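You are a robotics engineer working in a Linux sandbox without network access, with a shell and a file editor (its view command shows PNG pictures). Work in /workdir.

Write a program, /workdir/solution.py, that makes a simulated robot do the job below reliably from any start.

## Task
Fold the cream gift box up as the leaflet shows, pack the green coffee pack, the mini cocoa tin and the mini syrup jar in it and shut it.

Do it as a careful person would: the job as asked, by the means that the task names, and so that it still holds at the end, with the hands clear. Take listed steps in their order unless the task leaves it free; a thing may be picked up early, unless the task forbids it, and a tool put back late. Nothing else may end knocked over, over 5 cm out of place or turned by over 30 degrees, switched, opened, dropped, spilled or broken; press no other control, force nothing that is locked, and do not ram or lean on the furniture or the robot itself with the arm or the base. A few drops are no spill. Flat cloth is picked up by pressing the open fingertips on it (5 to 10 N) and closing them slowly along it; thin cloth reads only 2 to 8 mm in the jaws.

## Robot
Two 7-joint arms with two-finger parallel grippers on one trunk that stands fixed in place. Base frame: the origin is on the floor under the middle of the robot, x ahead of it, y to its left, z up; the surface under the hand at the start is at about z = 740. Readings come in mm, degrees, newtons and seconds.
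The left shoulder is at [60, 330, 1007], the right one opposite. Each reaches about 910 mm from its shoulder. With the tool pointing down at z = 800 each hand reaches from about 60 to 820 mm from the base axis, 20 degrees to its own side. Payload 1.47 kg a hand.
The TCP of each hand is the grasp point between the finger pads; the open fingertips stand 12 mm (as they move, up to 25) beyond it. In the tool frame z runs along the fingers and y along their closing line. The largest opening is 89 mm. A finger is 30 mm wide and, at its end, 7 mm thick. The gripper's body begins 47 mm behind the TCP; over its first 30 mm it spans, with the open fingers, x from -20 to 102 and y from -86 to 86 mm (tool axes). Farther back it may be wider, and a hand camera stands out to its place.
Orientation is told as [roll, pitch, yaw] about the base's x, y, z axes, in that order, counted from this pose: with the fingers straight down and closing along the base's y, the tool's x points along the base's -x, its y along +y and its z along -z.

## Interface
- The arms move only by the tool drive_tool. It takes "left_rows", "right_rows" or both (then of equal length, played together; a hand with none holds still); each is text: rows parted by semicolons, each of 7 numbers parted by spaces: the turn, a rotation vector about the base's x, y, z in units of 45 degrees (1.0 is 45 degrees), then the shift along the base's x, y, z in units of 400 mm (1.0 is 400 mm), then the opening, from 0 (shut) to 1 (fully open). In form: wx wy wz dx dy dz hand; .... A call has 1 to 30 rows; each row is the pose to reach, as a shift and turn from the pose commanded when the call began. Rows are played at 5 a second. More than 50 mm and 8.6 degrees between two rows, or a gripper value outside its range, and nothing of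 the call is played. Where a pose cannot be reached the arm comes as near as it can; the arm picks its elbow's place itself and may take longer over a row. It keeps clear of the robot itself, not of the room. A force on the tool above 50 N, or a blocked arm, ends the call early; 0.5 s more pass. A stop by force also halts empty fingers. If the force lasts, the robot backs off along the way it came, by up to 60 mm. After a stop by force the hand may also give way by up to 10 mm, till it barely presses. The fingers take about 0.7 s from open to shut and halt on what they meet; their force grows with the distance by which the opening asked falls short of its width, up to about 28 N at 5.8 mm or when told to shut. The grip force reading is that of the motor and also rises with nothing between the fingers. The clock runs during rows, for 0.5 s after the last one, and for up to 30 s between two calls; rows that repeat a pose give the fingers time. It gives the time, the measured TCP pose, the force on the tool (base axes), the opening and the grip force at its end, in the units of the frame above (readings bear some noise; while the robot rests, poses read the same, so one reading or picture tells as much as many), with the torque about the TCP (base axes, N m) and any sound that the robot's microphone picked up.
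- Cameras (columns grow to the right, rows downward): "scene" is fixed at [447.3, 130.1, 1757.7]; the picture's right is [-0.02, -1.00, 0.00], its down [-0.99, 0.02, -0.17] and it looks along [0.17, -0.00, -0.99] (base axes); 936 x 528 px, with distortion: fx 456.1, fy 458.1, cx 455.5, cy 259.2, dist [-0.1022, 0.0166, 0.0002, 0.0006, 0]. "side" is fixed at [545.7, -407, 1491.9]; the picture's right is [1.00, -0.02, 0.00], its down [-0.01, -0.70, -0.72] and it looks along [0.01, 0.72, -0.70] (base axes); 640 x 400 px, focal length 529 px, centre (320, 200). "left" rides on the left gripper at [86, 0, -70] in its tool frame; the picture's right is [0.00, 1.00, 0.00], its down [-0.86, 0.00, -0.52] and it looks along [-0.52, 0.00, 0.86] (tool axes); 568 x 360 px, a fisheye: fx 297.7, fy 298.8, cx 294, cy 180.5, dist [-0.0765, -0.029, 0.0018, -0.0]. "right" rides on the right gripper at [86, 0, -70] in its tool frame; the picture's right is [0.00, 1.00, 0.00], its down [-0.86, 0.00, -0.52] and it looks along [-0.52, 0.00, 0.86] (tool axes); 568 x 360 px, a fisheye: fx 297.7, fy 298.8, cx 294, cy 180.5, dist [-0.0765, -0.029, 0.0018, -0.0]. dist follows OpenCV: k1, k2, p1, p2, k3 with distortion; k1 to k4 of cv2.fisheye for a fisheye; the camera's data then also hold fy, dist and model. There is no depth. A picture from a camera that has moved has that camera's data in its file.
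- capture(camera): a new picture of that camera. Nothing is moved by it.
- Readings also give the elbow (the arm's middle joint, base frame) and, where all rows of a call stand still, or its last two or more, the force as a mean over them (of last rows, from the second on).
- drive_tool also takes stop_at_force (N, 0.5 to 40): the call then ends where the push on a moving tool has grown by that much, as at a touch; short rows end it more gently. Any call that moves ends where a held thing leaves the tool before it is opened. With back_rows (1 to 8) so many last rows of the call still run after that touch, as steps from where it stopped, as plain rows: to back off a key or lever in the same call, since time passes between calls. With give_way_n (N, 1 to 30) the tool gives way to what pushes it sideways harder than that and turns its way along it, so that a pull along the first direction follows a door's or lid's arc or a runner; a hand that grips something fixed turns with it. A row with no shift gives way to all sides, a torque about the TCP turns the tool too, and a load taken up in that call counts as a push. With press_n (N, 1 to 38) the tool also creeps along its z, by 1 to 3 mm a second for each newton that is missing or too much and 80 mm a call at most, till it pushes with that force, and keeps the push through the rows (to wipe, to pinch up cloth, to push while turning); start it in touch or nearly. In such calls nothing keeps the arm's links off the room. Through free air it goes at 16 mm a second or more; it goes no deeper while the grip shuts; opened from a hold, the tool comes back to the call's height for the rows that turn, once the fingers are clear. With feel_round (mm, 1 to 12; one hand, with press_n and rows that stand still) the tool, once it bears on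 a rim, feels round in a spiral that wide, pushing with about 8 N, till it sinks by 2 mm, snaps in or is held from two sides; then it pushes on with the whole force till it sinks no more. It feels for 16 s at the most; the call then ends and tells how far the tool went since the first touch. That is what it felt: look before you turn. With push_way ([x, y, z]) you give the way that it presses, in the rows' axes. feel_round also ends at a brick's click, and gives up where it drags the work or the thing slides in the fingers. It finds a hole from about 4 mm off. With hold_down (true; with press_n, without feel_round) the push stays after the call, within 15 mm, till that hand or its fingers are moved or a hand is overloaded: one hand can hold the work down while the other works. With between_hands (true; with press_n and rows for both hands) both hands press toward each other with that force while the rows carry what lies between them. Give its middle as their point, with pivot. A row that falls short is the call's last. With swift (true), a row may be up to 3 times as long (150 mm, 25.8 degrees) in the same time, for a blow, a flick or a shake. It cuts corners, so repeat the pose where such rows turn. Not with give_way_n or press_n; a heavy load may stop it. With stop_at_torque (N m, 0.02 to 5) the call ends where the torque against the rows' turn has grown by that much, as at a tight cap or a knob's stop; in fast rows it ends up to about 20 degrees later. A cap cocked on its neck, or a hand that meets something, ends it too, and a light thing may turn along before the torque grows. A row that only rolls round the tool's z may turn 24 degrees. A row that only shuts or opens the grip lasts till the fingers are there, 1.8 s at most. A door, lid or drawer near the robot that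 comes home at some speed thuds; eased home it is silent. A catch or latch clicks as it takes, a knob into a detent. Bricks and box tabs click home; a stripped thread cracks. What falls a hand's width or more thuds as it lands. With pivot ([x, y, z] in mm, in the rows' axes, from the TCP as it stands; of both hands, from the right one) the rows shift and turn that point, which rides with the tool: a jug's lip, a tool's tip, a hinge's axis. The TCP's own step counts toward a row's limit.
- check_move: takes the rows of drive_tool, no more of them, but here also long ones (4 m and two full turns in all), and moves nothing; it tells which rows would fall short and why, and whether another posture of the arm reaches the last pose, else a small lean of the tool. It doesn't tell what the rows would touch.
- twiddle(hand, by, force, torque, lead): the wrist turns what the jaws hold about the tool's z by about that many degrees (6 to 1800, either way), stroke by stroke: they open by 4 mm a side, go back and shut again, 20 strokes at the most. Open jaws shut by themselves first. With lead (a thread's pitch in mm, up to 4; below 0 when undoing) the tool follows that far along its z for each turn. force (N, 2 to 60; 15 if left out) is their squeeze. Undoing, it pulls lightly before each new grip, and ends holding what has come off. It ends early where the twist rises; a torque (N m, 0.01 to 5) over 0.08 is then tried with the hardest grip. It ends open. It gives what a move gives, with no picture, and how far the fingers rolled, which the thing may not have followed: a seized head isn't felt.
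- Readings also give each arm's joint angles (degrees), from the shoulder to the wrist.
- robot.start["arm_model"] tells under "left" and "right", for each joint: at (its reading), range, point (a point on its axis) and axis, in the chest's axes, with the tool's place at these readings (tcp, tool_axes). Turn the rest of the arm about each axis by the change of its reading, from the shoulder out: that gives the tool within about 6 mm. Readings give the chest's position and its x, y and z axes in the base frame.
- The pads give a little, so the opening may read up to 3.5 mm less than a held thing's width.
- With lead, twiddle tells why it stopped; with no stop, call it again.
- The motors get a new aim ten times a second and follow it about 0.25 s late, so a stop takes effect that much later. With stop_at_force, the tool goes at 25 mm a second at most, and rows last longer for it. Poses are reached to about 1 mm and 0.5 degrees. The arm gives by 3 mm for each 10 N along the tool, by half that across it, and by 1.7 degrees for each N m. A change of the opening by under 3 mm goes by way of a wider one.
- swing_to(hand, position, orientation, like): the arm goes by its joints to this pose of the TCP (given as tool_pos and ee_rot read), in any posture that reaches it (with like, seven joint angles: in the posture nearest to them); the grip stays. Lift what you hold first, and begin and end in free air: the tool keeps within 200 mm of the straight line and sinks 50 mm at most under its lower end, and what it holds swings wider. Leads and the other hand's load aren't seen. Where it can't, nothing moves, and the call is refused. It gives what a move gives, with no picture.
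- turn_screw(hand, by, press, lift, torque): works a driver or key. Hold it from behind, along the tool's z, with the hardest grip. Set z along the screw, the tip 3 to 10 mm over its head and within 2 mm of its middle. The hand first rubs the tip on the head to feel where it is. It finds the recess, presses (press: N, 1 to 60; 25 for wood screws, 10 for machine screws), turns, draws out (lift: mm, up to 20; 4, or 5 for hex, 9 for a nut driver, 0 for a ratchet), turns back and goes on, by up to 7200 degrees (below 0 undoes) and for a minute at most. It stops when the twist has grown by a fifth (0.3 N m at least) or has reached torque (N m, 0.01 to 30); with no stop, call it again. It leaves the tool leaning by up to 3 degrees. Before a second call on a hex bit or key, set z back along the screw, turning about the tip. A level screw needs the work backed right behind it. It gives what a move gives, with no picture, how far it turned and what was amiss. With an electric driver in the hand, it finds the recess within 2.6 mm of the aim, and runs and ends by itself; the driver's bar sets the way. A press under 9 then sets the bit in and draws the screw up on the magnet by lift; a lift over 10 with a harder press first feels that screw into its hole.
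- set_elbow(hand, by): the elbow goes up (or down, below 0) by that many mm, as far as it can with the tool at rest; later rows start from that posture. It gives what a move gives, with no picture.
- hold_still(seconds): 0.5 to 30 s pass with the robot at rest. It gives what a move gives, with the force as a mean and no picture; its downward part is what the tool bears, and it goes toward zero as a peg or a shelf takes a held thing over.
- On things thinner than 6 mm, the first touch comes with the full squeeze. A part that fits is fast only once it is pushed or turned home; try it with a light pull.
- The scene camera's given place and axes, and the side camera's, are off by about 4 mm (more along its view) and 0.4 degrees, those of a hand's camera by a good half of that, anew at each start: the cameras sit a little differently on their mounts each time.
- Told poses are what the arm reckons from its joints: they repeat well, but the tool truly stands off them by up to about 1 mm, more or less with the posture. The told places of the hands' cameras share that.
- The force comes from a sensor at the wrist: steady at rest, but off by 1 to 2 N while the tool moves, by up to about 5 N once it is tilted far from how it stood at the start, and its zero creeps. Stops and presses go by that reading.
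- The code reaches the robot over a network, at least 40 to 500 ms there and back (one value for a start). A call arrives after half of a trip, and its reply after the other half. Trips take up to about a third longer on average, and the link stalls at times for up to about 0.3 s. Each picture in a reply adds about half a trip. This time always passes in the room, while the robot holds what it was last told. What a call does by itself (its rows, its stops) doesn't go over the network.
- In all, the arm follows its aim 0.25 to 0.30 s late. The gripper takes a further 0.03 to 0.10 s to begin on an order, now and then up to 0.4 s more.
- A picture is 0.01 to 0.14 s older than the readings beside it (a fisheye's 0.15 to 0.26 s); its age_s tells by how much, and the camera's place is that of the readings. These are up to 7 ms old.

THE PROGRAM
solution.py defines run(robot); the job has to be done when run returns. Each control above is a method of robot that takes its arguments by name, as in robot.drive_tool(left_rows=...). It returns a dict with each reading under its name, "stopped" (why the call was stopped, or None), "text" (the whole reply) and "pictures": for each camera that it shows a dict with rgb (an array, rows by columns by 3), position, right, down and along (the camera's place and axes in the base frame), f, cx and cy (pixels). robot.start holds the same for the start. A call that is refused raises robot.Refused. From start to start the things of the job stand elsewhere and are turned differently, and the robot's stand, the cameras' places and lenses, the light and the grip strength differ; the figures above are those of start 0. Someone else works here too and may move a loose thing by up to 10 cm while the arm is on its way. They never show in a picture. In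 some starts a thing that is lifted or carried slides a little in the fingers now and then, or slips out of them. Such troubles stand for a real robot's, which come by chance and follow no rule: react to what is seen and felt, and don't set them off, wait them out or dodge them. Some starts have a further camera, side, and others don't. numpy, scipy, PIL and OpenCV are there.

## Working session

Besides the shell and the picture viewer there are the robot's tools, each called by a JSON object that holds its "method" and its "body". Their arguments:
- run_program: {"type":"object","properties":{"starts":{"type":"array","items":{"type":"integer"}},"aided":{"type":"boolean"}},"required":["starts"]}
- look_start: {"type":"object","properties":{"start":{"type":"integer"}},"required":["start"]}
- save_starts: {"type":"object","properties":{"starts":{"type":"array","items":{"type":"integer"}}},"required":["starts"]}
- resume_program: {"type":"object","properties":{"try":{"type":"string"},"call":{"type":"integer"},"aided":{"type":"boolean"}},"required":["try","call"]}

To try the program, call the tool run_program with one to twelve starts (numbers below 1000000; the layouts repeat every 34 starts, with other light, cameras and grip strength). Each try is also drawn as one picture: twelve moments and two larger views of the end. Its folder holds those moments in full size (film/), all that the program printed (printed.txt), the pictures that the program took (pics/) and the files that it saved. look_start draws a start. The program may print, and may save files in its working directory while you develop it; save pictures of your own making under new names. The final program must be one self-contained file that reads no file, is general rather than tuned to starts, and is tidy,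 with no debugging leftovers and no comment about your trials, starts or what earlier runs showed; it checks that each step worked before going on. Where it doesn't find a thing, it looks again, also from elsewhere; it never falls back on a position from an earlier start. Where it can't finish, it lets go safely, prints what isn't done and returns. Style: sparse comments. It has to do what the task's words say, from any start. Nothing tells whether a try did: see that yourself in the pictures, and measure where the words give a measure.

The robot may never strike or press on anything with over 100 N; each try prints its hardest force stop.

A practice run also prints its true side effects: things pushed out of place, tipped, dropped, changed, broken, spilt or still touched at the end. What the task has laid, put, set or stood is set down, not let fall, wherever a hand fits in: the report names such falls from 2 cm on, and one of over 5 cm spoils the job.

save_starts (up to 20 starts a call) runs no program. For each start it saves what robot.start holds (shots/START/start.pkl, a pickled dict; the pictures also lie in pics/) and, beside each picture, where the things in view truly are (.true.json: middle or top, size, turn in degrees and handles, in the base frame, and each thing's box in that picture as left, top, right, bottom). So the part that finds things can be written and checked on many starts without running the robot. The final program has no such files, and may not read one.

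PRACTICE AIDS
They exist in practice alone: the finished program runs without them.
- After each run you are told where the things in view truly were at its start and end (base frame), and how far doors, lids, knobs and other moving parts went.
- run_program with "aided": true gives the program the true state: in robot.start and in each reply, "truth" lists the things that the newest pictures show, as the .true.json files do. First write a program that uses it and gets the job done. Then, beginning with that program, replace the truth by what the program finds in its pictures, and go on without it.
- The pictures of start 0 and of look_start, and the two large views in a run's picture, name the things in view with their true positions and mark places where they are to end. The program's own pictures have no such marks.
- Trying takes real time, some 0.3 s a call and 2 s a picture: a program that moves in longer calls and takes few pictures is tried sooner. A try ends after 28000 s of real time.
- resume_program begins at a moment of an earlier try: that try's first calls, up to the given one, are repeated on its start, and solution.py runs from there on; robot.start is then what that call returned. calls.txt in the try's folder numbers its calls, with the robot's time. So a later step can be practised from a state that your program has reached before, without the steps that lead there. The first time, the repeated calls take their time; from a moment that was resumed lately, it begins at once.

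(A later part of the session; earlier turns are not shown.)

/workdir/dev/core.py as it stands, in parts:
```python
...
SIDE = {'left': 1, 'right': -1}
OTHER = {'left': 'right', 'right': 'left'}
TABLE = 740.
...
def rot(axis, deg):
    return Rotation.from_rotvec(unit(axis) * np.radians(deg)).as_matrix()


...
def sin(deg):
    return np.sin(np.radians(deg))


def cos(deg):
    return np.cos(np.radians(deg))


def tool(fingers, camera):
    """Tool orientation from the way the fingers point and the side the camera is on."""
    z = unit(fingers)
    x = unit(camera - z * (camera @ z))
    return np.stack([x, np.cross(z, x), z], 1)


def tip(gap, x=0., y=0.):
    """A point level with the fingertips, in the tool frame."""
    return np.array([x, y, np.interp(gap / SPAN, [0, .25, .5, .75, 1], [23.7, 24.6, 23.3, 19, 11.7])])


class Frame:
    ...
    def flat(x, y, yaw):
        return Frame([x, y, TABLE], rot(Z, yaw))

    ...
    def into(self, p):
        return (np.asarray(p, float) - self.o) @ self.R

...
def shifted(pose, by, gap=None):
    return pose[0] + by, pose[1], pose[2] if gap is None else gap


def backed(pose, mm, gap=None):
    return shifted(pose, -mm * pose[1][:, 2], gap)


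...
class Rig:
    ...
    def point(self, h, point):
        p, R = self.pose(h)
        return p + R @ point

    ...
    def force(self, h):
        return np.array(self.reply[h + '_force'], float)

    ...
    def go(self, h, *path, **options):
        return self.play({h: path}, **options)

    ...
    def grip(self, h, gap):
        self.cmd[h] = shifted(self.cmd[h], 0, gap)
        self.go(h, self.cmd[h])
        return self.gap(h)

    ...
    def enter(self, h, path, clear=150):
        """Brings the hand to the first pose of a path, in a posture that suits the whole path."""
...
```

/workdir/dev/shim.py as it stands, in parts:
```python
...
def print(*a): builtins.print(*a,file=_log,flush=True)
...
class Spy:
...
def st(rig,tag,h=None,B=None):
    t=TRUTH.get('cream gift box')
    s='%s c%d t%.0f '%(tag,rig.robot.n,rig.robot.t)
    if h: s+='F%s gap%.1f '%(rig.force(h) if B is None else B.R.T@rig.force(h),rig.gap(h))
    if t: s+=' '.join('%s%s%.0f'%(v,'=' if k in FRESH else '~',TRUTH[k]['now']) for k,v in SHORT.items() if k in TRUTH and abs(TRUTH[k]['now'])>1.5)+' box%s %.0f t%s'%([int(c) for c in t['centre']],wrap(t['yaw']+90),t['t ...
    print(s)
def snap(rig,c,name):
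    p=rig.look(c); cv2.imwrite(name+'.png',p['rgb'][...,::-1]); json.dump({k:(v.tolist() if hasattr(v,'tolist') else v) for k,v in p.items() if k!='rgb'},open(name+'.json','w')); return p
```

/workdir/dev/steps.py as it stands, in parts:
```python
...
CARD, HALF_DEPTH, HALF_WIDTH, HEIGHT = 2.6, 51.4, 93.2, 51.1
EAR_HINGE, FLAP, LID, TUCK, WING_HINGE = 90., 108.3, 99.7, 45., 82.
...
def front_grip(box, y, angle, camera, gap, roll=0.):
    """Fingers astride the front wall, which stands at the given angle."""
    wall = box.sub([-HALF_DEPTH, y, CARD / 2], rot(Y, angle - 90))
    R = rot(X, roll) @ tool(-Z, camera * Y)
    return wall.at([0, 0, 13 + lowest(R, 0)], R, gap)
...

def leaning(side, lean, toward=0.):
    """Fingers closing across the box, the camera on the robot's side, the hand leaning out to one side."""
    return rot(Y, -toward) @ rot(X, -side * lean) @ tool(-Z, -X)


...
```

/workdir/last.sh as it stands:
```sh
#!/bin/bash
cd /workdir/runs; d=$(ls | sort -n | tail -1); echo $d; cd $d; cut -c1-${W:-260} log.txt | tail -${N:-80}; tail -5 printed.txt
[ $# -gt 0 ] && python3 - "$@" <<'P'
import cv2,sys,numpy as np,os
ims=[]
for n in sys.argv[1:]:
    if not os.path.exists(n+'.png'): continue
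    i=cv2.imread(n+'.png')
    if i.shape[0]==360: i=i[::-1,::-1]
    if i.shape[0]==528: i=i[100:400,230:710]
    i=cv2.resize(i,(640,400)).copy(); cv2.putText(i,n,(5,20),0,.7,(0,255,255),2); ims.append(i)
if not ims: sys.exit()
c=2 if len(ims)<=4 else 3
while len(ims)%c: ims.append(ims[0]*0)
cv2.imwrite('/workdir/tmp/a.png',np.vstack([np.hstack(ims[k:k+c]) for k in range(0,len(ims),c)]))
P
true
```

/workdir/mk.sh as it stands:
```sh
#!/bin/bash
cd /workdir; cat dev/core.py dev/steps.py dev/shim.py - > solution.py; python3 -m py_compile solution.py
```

{"method": "resume_program", "body": {"try": "028_start0", "call": 74, "aided": true}}

```text
start 0: the program ran to its end; ended at 153 s after 36 calls; force stops 0; side effects: gift front is still touched; gift left side is still touched; gift left inner is still touched; picture: runs/031_start0/film.png
truly, at the start (base frame, mm): cream gift box middle [500.0, 100.0, 741.0], turned -89.0 degrees; green coffee pack middle [675.0, 408.0, 756.0], turned -120.0 degrees; cream gift box inside top [504.0, 100.0, 743.0], turned -89.0 degrees; mini cocoa tin middle [722.0, 264.0, 758.0], turned 23.0 degrees; mini syrup jar middle [490.0, 388.0, 760.0], turned 74.0 degrees; cream gift box right front ear middle [428.0, -14.0, 741.0], turned to -0.0 degrees (shut 90.0, open 0.0); cream gift box right outer wall middle [503.0, -19.0, 741.0], turned to -0.0 degrees (shut 90.0, open 0.0); cream gift box front wall middle [424.0, 98.0, 741.0], turned to 0.0 degrees (shut 90.0, open 0.0); cream gift box right wall top middle [504.0, -48.0, 741.0], turned to -0.0 degrees (shut 90.0, open 0.0); cream gift box right inner wall middle [505.0, -76.0, 741.0], turned to 0.0 degrees (shut 90.0, open 0.0); cream gift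 box right back ear middle [579.0, -10.0, 741.0], turned to 0.0 degrees (shut 90.0, open 0.0); cream gift box back wall middle [577.0, 102.0, 741.0], turned to -0.0 degrees (shut 90.0, open 0.0); cream gift box left front ear middle [422.0, 210.0, 741.0], turned to -0.0 degrees (shut 90.0, open 0.0); cream gift box left outer wall middle [497.0, 219.0, 741.0], turned to -0.0 degrees (shut 90.0, open 0.0); cream gift box right lid wing middle [656.0, 3.0, 741.0], turned to 0.0 degrees (shut 90.0, open 0.0); cream gift box lid middle [653.0, 104.0, 741.0], turned to -0.0 degrees (shut 90.0, open 0.0)
truly, at the end (base frame, mm): cream gift box middle [465.0, -11.0, 742.0], turned -90.0 degrees; green coffee pack middle [675.0, 408.0, 756.0], turned -120.0 degrees; cream gift box inside top [469.0, -11.0, 743.0], turned -90.0 degrees; mini cocoa tin middle [722.0, 264.0, 758.0], turned 23.0 degrees; mini syrup jar middle [490.0, 388.0, 760.0], turned 74.0 degrees; cream gift box left inner wall middle [465.0, 65.0, 777.0], turned to 111.3 degrees (shut 90.0, open 0.0); cream gift box left wall top middle [465.0, 81.0, 795.0], turned to 36.3 degrees (shut 90.0, open 0.0); cream gift box left front ear middle [436.0, 79.0, 766.0], turned to 89.4 degrees (shut 90.0, open 0.0); cream gift box left outer wall middle [465.0, 82.0, 767.0], turned to 89.1 degrees (shut 90.0, open 0.0); cream gift box right front ear middle [414.0, -124.0, 766.0], turned to 0.0 degrees (shut 90.0, open 0.0); cream gift box left back ear middle [506.0, 79.0, 773.0], turned to 88.9 degrees (shut 90.0, open 0.0); cream gift box front wall middle [414.0, -11.0, 767.0], turned to 89.5 degrees (shut 90.0, open 0.0); cream gift box right outer wall middle [465.0, -130.0, 742.0], turned to 0.4 degrees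 (shut 90.0, open 0.0); cream gift box right wall top middle [465.0, -159.0, 742.0], turned to 0.2 degrees (shut 90.0, open 0.0); cream gift box back wall middle [527.0, -11.0, 765.0], turned to 65.3 degrees (shut 90.0, open 0.0); cream gift box left lid wing middle [559.0, 89.0, 834.0], turned to 0.9 degrees (shut 90.0, open 0.0)
truly, parts that move: cream gift box right front ear turns from 90 (shut) to 0 (open) degrees: -0 at the start, -0 to -0 on the way, 0 at the end; cream gift box right outer wall turns from 90 (shut) to 0 (open) degrees: -0 at the start, -0 to 0.4 on the way, 0.4 at the end; cream gift box front wall turns from 90 (shut) to 0 (open) degrees: 0 at the start, 0 to 89.7 on the way, 89.5 at the end; cream gift box right wall top turns from 90 (shut) to 0 (open) degrees: -0 at the start, -0 to 0.2 on the way, 0.2 at the end; cream gift box right inner wall turns from 90 (shut) to 0 (open) degrees: 0 at the start, 0 to 0 on the way, 0 at the end; cream gift box right back ear turns from 90 (shut) to 0 (open) degrees: 0 at the start, -0.7 to 0 on the way, -0.6 at the end; cream gift box back wall turns from 90 (shut) to 0 (open) degrees: -0 at the start, -0 to 70.4 on the way, 65.3 at the end; cream gift box left front ear turns from 90 (shut) to 0 (open) degrees: -0 at the start, -0 to 154 on the way, 89.4 at the end
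```

```bash
cd /workdir; ./last.sh e5 e6 e7 e8 e9 | grep -v taken | tail -24
```

```text
   enter left 20
rear80 c4 t118 F[-1.   0.5  0.6] gap0.0 F=89 B~70 Lbe=79 box[466, -14, 742] 0 t0
rear140 c6 t119 F[-1.5  0.4  0.9] gap0.0 F=89 B=68 Lbe=149 box[466, -15, 742] 0 t0
rear rest c8 t123 F[-1.1 -0.2  0.5] gap0.0 F=89 B=65 Lbe~149 box[465, -14, 742] 0 t0
front140 c9 t126 F[-0.4  0.4  0.4] gap0.0 F=89 B=66 Lfe=154 Lbe=75 box[465, -14, 742] 0 t0
front rest c11 t129 F[-0.9 -0.2  0.4] gap0.0 F=89 B=66 Lfe=79 Lbe~75 box[465, -14, 742] 0 t0
under c13 t132 F[-1.3  0.   0.6] gap0.0 F=63 B~66 Lfe=79 Lbe=75 box[471, -15, 765] 0 t27
lowered c15 t134 F[-1.   0.1 -0.1] gap0.0 F=63 B~66 Lfe=79 Lbe=75 Lo=11 Lt=6 Li=6 box[466, -15, 742] 0 t0
45 c16 t135 F[-1.3  0.1 -0.5] gap0.0 F=63 B~66 Lfe=79 Lbe=75 Lo=39 Lt=8 Li=7 box[466, -15, 742] 0 t0
75 c17 t137 F[-0.4  1.1  0.2] gap0.0 F=63 B~66 Lfe=79 Lbe=80 Lo=70 Lt=6 Li=6 box[466, -15, 742] 0 t0
risen c18 t139 F[-0.1  1.   0.5] gap0.0 F=90 B~66 Lfe=89 Lbe=87 Lo=86 Lt=5 Li=4 box[465, -16, 742] 0 t0
over c21 t140 F[-0.9  1.3  0.7] gap9.3 F=89 B~66 Lfe=90 Lbe=91 Lo=90 Lt=12 Li=10 box[466, -16, 742] 0 t0
over c22 t141 F[-0.3  1.3  2.7] gap19.7 F=90 B~66 Lfe=90 Lbe=92 Lo=90 Lt=29 Li=14 box[466, -16, 742] 0 t0
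over c23 t142 F[0.3 0.1 3.2] gap28.1 F=90 B~66 Lfe=90 Lbe=95 Lo=90 Lt=48 Li=13 box[465, -16, 741] 0 t0
over c24 t143 F[-0.3 -0.5  3.7] gap36.0 F=90 B~66 Lfe=89 Lbe=97 Lo=89 Lt=64 Li=19 box[465, -16, 741] 0 t0
over c25 t144 F[0.  0.  3.2] gap36.0 F=90 B~66 Lfe=89 Lbe=96 Lo=88 Lt=68 Li=26 box[465, -16, 741] 0 t0
down c27 t145 F[-0.5 -0.2  5. ] gap36.5 F=90 B=65 Lfe=90 Lbe=98 Lo=90 Lt=57 Li=57 box[465, -16, 741] 0 t0
down c28 t146 F[ 0.2 -1.   4.2] gap36.5 F=90 B=65 Lfe=89 Lbe=92 Lo=90 Lt=48 Li=86 box[465, -15, 741] 0 t0
down c29 t147 F[-1.  -2.6  6.8] gap36.8 F=90 B=65 Lfe=89 Lbe=88 Lo=88 Lt=45 Li=99 box[465, -15, 741] 0 t0
shut c31 t149 F[-1.1 -1.9  5.2] gap29.6 F=90 B=65 Lfe=89 Lbe=89 Lo=89 Lt=40 Li=107 box[465, -14, 741] 0 t0
shut c32 t150 F[-0.4 -5.8  4.1] gap28.4 F=90 B=65 Lfe=89 Lbe=89 Lo=89 Lt=38 Li=110 box[465, -14, 741] 0 t0
shut c33 t151 F[-0.7 -8.3  6. ] gap28.4 F=90 B=65 Lfe=89 Lbe=89 Lo=89 Lt=37 Li=111 box[465, -12, 742] 0 t0
shut c34 t152 F[-0.9 -9.9  6. ] gap28.4 F=90 B=65 Lfe=89 Lbe=89 Lo=89 Lt=36 Li=111 box[465, -11, 742] 0 t0
shut c35 t153 F[-0.9 -9.9  6.1] gap28.4 F=90 B=65 Lfe=89 Lbe=89 Lo=89 Lt=36 Li=111 box[465, -11, 742] 0 t0
```

View /workdir/tmp/a.png

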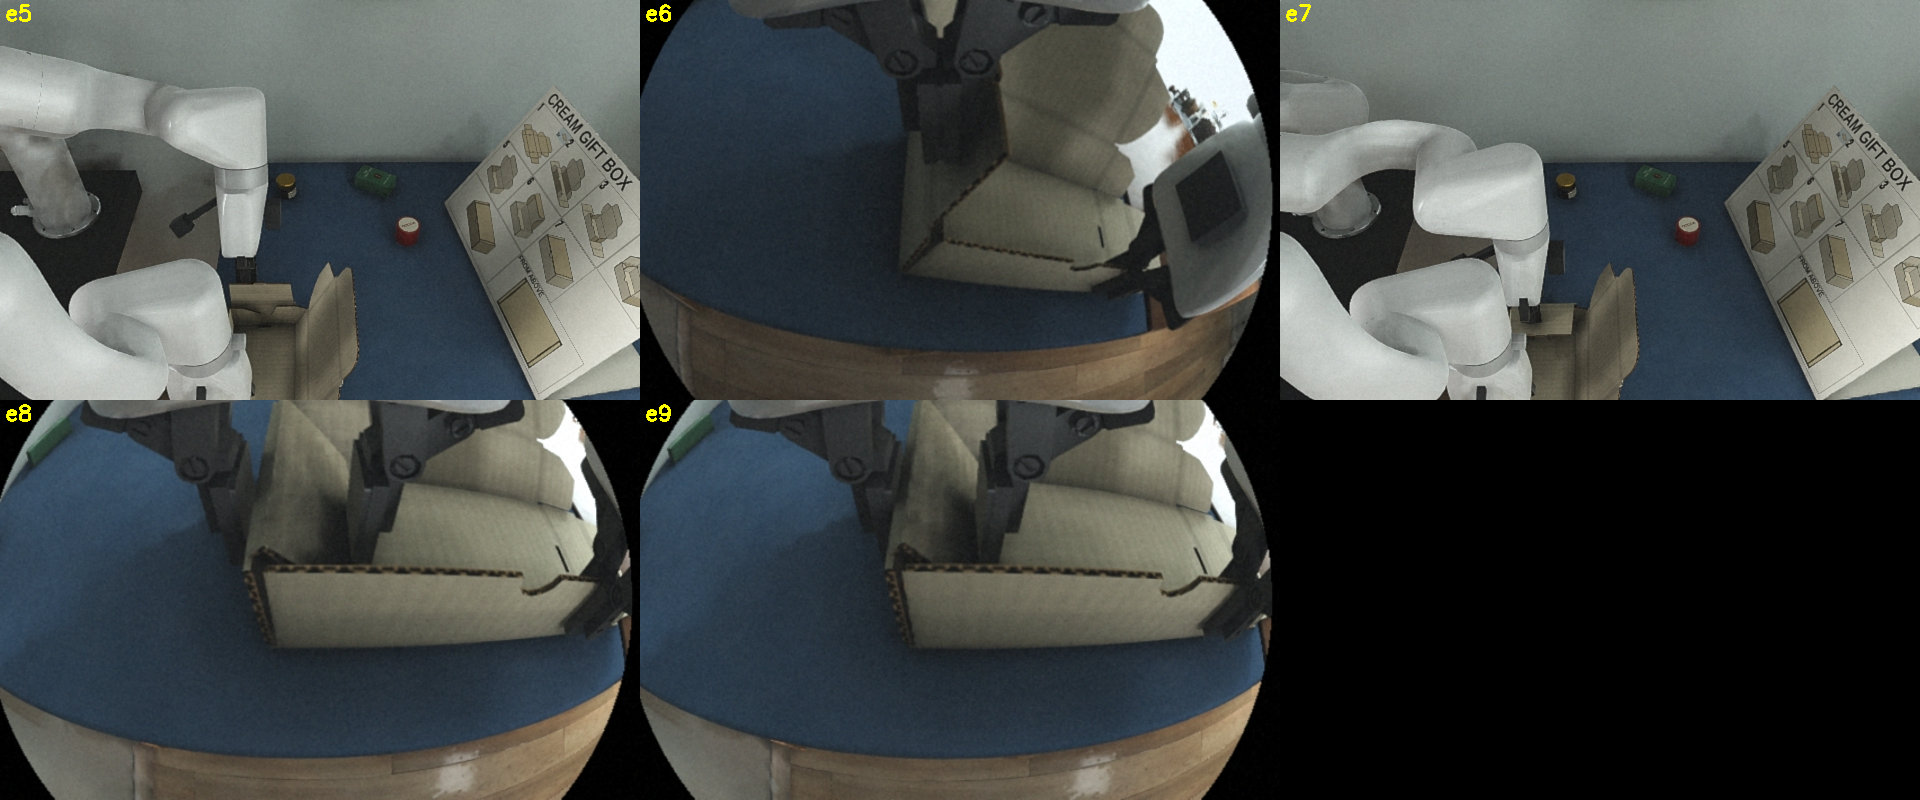

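```bash
cd /workdir
python3 - <<'E'
s=open('dev/steps.py').read()
i=s.index('def leaning')
s=s[:i]+'''def leaning(side, camera, lean, toward=0.):
    """The hand leaning out to one side of the box, and toward its front."""
    return rot(Y, -toward) @ rot(X, -side * lean) @ tool(-Z, camera)


def ear_sweep(box, side, end, wall_angle, angles):
    """The shut fingertips push an ear of the front (end -1) or back (end 1) wall round its hinge."""
    hinge = np.array([end * HALF_DEPTH, side * EAR_HINGE, CARD / 2])
    up = np.array([end * cos(wall_angle), 0, sin(wall_angle)])
    inward = np.array([-end * sin(wall_angle), 0, cos(wall_angle)])
    path = []
    for a in angles:
        along, normal = cos(a) * side * Y + sin(a) * inward, cos(a) * inward - sin(a) * side * Y
        R = leaning(side, -side * Y, 45, np.interp(a, [60, 140], [0, 20]) * (end > 0))
        stand_off = max(normal @ R @ p for x in (-1, 1) for y in (-1, 1) for p in ([15 * x, 6 * y, 0], [8 * x, 13 * y, -10]))
        path.append(box.at(hinge + 20 * up + 30 * along - (stand_off + CARD / 2) * normal, R, 0))
    return path


def tipped(box, side, angle):
    """The hand that holds the front wall, with the base raised about its back edge."""
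    return shifted(holding(box, side, 90), box.R @ [1 - cos(angle), 0, sin(angle)] * 2 * HALF_DEPTH)


def holding(box, side, angle, gap=0.):
    return front_grip(box, side * 60, angle, side, gap)


def fold_ears(rig, box, side):
    h = HAND[side]
    R = leaning(side, -side * Y, 45)
    angles = list(range(-20, 141, 20)) + [155]
    rear, front = ear_sweep(box, side, 1, 69, angles), ear_sweep(box, side, -1, 90, angles)
    rig.enter(h, [box.at([95, side * 175, 65], R, 0), rear[0], rear[-1], front[0], front[-1]], clear=215)
    rig.go(h, *rear, step=14)
    st(rig,'rear',h); snap(rig,'side',h+'1')
    rig.go(h, *rear[-2:3:-1], box.at([0, side * 160, 40], R, 0), box.at([-75, side * 160, 40], R, 0), step=25)
    rig.go(h, *front, step=14)
    st(rig,'front',h)
    rig.go(h, *front[-2:3:-1], box.at([-25, side * 170, 45], R, 0), step=25)


def raise_flap(rig, box, side):
    h = HAND[side]

    def at(v, w, lean):
        return box.at([-22, side * v, w], leaning(side, -side * Y, lean), 0, tip(0, 15))

    rise = [at(HALF_WIDTH + r * cos(a), r * sin(a), lean)
            for a, r, lean in ((22, 97, 45), (34, 96, 45), (47, 96, 42), (60, 97, 36), (74, 97, 30), (88, 97, 25))]
    rig.go(h, at(220, 55, 45), at(218, 26, 45), step=25)
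    rig.go(OTHER[h], tipped(box, -side, 16), tipped(box, -side, 32), step=18)
    rig.go(h, at(190, 26, 45), step=15)
    st(rig,'under',h); snap(rig,'side',h+'2')
    rig.go(OTHER[h], holding(box, -side, 58), step=10)
    st(rig,'lowered',h)
    rig.go(h, *rise, step=14)
    st(rig,'risen',h)
    rig.go(h, *rise[-2:1:-1], at(185, 70, 40), at(185, 110, 35), step=25)
    rig.go(OTHER[h], holding(box, -side, 90), turn=6)
    st(rig,'rest',h); snap(rig,'side',h+'3')


def take_front(rig, box, side):
    """Passes the front wall from the other hand to this side's."""
    h = HAND[side]
    astride = holding(box, side, 90, 24)
    rig.enter(h, [backed(astride, 70), astride, holding(box, side, 58), tipped(box, side, 32)], clear=150)
    rig.go(h, astride, step=25)
    print('took',rig.grip(h, 0))
    rig.grip(OTHER[h], 24)
    rig.go(OTHER[h], backed(rig.cmd[OTHER[h]], 90))
    st(rig,'handed',h)


def take_ears(rig, box, side):
    """Pinches both ears of one side and draws them down, which sets both long walls upright."""
    h = HAND[side]

    def at(u, w, gap, v=EAR_HINGE):
        return box.at([u, side * v, w], leaning(side, -X, 0, 9), gap)

    rig.enter(h, [at(4, 80, 30, 95), at(4, 26, 30), at(-2, 6, 0)], clear=150)
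    rig.go(h, at(4, 26, 30, 95), step=20)
    st(rig,'astride',h); snap(rig,h,'t1')
    rig.go(h, at(4, 26, 10), step=4)
    rig.go(h, at(4, 26, 0))
    rig.grip(h,0)
    st(rig,'pinched',h); snap(rig,h,'t2')
    for u, w in ((1.5, 19), (-.5, 12), (-2, 6), (-2, 2), (-2, -2)):
        rig.go(h, at(u, w, 0), step=3)
        snap(rig,'scene','t3')
        st(rig,'drag %s'%box.into(rig.point(h,tip(0))),h)
        if rig.force(h)[2]>33: break
    snap(rig,h,'t4')


'''
open('dev/steps.py','w').write(s)
s=open('dev/core.py').read()
s=s.replace("OTHER = {","HAND = {1: 'left', -1: 'right'}\nOTHER = {")
open('dev/core.py','w').write(s)
E
./mk.sh <<'E'
def run(robot):
    rig=Rig(Spy(robot)); rig.wall,rig.leaflet=499,800
    B=Frame.flat(465,-16,0)
    rig.cmd['right']=front_grip(B,-60,90,-1,0)
    B=Frame.flat(465,-15,0)
    fold_ears(rig,B,1); raise_flap(rig,B,1); take_front(rig,B,1); fold_ears(rig,B,-1); raise_flap(rig,B,-1); take_ears(rig,B,-1)
E
```

```text
(no output)
```

{"method": "resume_program", "body": {"try": "028_start0", "call": 74, "aided": true}}

```text
start 0: the program ran to its end; ended at 205 s after 59 calls; force stops 0; side effects: gift front is still touched; gift right front ear is still touched; gift right back ear is still touched; picture: runs/032_start0/film.png
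truly, at the start (base frame, mm): cream gift box middle [500.0, 100.0, 741.0], turned -89.0 degrees; green coffee pack middle [675.0, 408.0, 756.0], turned -120.0 degrees; cream gift box inside top [504.0, 100.0, 743.0], turned -89.0 degrees; mini cocoa tin middle [722.0, 264.0, 758.0], turned 23.0 degrees; mini syrup jar middle [490.0, 388.0, 760.0], turned 74.0 degrees; cream gift box right front ear middle [428.0, -14.0, 741.0], turned to -0.0 degrees (shut 90.0, open 0.0); cream gift box right outer wall middle [503.0, -19.0, 741.0], turned to -0.0 degrees (shut 90.0, open 0.0); cream gift box front wall middle [424.0, 98.0, 741.0], turned to 0.0 degrees (shut 90.0, open 0.0); cream gift box right wall top middle [504.0, -48.0, 741.0], turned to -0.0 degrees (shut 90.0, open 0.0); cream gift box right inner wall middle [505.0, -76.0, 741.0], turned to 0.0 degrees (shut 90.0, open 0.0); cream gift box right back ear middle [579.0, -10.0, 741.0], turned to 0.0 degrees (shut 90.0, open 0.0); cream gift box back wall middle [577.0, 102.0, 741.0], turned to -0.0 degrees (shut 90.0, open 0.0); cream gift box left front ear middle [422.0, 210.0, 741.0], turned to -0.0 degrees (shut 90.0, open 0.0); cream gift box left outer wall middle [497.0, 219.0, 741.0], turned to -0.0 degrees (shut 90.0, open 0.0); cream gift box right lid wing middle [656.0, 3.0, 741.0], turned to 0.0 degrees (shut 90.0, open 0.0); cream gift box lid middle [653.0, 104.0, 741.0], turned to -0.0 degrees (shut 90.0, open 0.0)
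truly, at the end (base frame, mm): cream gift box middle [464.0, -15.0, 741.0], turned -90.0 degrees; green coffee pack middle [675.0, 408.0, 756.0], turned -120.0 degrees; cream gift box inside top [468.0, -15.0, 743.0], turned -90.0 degrees; mini cocoa tin middle [722.0, 264.0, 758.0], turned 23.0 degrees; mini syrup jar middle [490.0, 388.0, 760.0], turned 74.0 degrees; cream gift box right front ear middle [436.0, -105.0, 765.0], turned to 92.1 degrees (shut 90.0, open 0.0); cream gift box right outer wall middle [465.0, -130.0, 756.0], turned to 35.5 degrees (shut 90.0, open 0.0); cream gift box right back ear middle [496.0, -104.0, 767.0], turned to 92.0 degrees (shut 90.0, open 0.0); cream gift box left front ear middle [435.0, 76.0, 765.0], turned to 86.3 degrees (shut 90.0, open 0.0); cream gift box right wall top middle [465.0, -153.0, 773.0], turned to 1.3 degrees (shut 90.0, open 0.0); cream gift box front wall middle [413.0, -16.0, 767.0], turned to 91.6 degrees (shut 90.0, open 0.0); cream gift box right inner wall middle [465.0, -175.0, 791.0], turned to 1.4 degrees (shut 90.0, open 0.0); cream gift box left outer wall middle [463.0, 100.0, 755.0], turned to 30.8 degrees (shut 90.0, open 0.0); cream gift box left back ear middle [496.0, 80.0, 767.0], turned to 75.6 degrees (shut 90.0, open 0.0); cream gift box right lid wing middle [525.0, -115.0, 843.0], turned to 0.2 degrees (shut 90.0, open 0.0); cream gift box left wall top middle [463.0, 125.0, 770.0], turned to 1.2 degrees (shut 90.0, open 0.0)
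truly, parts that move: cream gift box right front ear turns from 90 (shut) to 0 (open) degrees: -0 at the start, -0 to 153.4 on the way, 92.1 at the end; cream gift box right outer wall turns from 90 (shut) to 0 (open) degrees: -0 at the start, -0 to 83.6 on the way, 35.5 at the end; cream gift box front wall turns from 90 (shut) to 0 (open) degrees: 0 at the start, 0 to 91.7 on the way, 91.6 at the end; cream gift box right wall top turns from 90 (shut) to 0 (open) degrees: -0 at the start, -0 to 7.6 on the way, 1.3 at the end; cream gift box right inner wall turns from 90 (shut) to 0 (open) degrees: 0 at the start, 0 to 6.6 on the way, 1.4 at the end; cream gift box right back ear turns from 90 (shut) to 0 (open) degrees: 0 at the start, -0.7 to 149.2 on the way, 92 at the end; cream gift box back wall turns from 90 (shut) to 0 (open) degrees: -0 at the start, -0 to 70.4 on the way, 65.7 at the end; cream gift box left front ear turns from 90 (shut) to 0 (open) degrees: -0 at the start, -0 to 155.1 on the way, 86.3 at the end
```

```bash
cd /workdir; ./last.sh left1 left2 left3 right1 right2 right3 t1 t2 t4 | grep -v taken | tail -40
```

```text
032_start0
   swing left [ -87.  -57.   64.  135.   82.  115. -132.] [ -83.  -51.   64.  136.   79.  109. -131.] 111.8
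   enter left 66
rear c4 t118 F[-1.4  0.2  0.8] gap0.0 F=89 B=70 Lbe=147 box[466, -15, 742] 0 t0
front c7 t124 F[0.1 0.2 0.8] gap0.0 F=89 B=67 Lfe=155 Lbe=75 box[465, -14, 742] 0 t0
under c11 t130 F[-1.  -0.2  0.6] gap0.0 F=58 B~67 Lfe=79 Lbe=75 box[474, -14, 769] 0 t32
lowered c13 t132 F[-0.8  0.2  0.5] gap0.0 F=58 B~67 Lfe=79 Lbe=75 Lo=11 Lt=6 Li=5 box[466, -14, 742] 0 t1
risen c14 t135 F[-0.8  0.7  0.4] gap0.0 F=58 B~67 Lfe=86 Lbe=86 Lo=83 Lt=7 Li=6 box[466, -14, 742] 0 t0
rest c16 t140 F[-0.7  0.1  0.6] gap0.0 F=90 B=66 Lfe=84 Lbe~86 Lo=36 box[466, -15, 742] 0 t0
   enter left 12
took 2.9
handed c22 t151 F[0.  0.  1.5] gap2.9 F=89 B=66 Lfe=84 Lbe=75 Lo=36 box[465, -15, 742] 0 t0
   swing right [ -67.  -27.   54.  136.   63.   88. -128.] [ -61.  -23.   49.  136.   60.   85. -127.] 158.7
   enter right 75
rear c26 t165 F[-1.  -1.4  1. ] gap0.0 F=89 B=68 Lfe=83 Lbe=75 Lo=36 Rbe=149 box[465, -15, 742] 0 t0
front c29 t172 F[ 0.3 -1.1  0.6] gap0.0 F=89 B~66 Lfe=83 Lbe=75 Lo=36 Rfe=153 Rbe=76 box[465, -15, 742] 0 t0
under c33 t178 F[-0.3 -0.4  0.5] gap0.0 F=59 B=67 Lfe=79 Lbe=75 Lo=36 Rfe=77 Rbe~76 box[473, -15, 769] 0 t31
lowered c35 t180 F[-0.6 -0.8  0.6] gap0.0 F=58 B~67 Lfe=79 Lbe=75 Lo=36 Rfe=77 Rbe=76 Ro=11 Rt=6 Ri=5 box[466, -16, 742] 0 t0
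risen c36 t183 F[-0.8 -1.1  0.2] gap0.0 F=58 B~67 Lfe=79 Lbe=75 Lo=36 Rfe=86 Rbe=86 Ro=84 Rt=8 Ri=7 box[465, -16, 742] 0 t0
rest c38 t188 F[-0.2  0.1  0.7] gap0.0 F=89 B=66 Lfe=83 Lbe=75 Lo=35 Rfe=83 Rbe~86 Ro=36 box[465, -17, 742] 0 t0
   swing right [ -17.  -14.   42.  128.    7.   55. -158.] [ -14.  -14.   40.  128.    6.   54. -157.] 191.2
   enter right 42
astride c43 t195 F[-0.7  0.2  0.2] gap29.9 F=89 B~66 Lfe=84 Lbe=75 Lo=35 Rfe=84 Rbe=76 Ro=36 box[465, -16, 742] 0 t0
pinched c47 t198 F[-0.4 -0.9  1. ] gap3.2 F=90 B~66 Lfe=84 Lbe=75 Lo=35 Rfe=91 Rbe=91 Ro=36 box[465, -16, 741] 0 t0
drag [  3.8 -89.3  25.8] c50 t200 F[-2.8 -3.  14.5] gap3.2 F=90 B~66 Lfe=84 Lbe=75 Lo=35 Rfe=93 Rbe=93 Ro=36 box[465, -16, 741] 0 t0
drag [  4.  -86.8  25.3] c52 t201 F[-3.5 -2.8 25.2] gap3.5 F=90 B~66 Lfe=85 Lbe=75 Lo=35 Rfe=96 Rbe=96 Ro=36 box[465, -16, 741] 0 t0
drag [  3.  -89.   18.3] c54 t202 F[-2.4 -4.  24.8] gap3.2 F=91 B~66 Lfe=86 Lbe=75 Lo=35 Rfe=93 Rbe=92 Ro=36 box[465, -16, 741] 0 t0
drag [  2.2 -88.6  14. ] c56 t204 F[-3.7 -5.4 24.4] gap3.2 F=91 B~66 Lfe=86 Lbe=75 Lo=35 Rfe=92 Rbe=92 Ro=36 box[464, -16, 741] 0 t0
drag [  1.6 -88.8   9.7] c58 t205 F[-3.6 -5.4 24.8] gap3.2 F=92 B~66 Lfe=86 Lbe=76 Lo=32 Rfe=92 Rbe=92 Ro=36 box[464, -16, 741] 0 t0
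```

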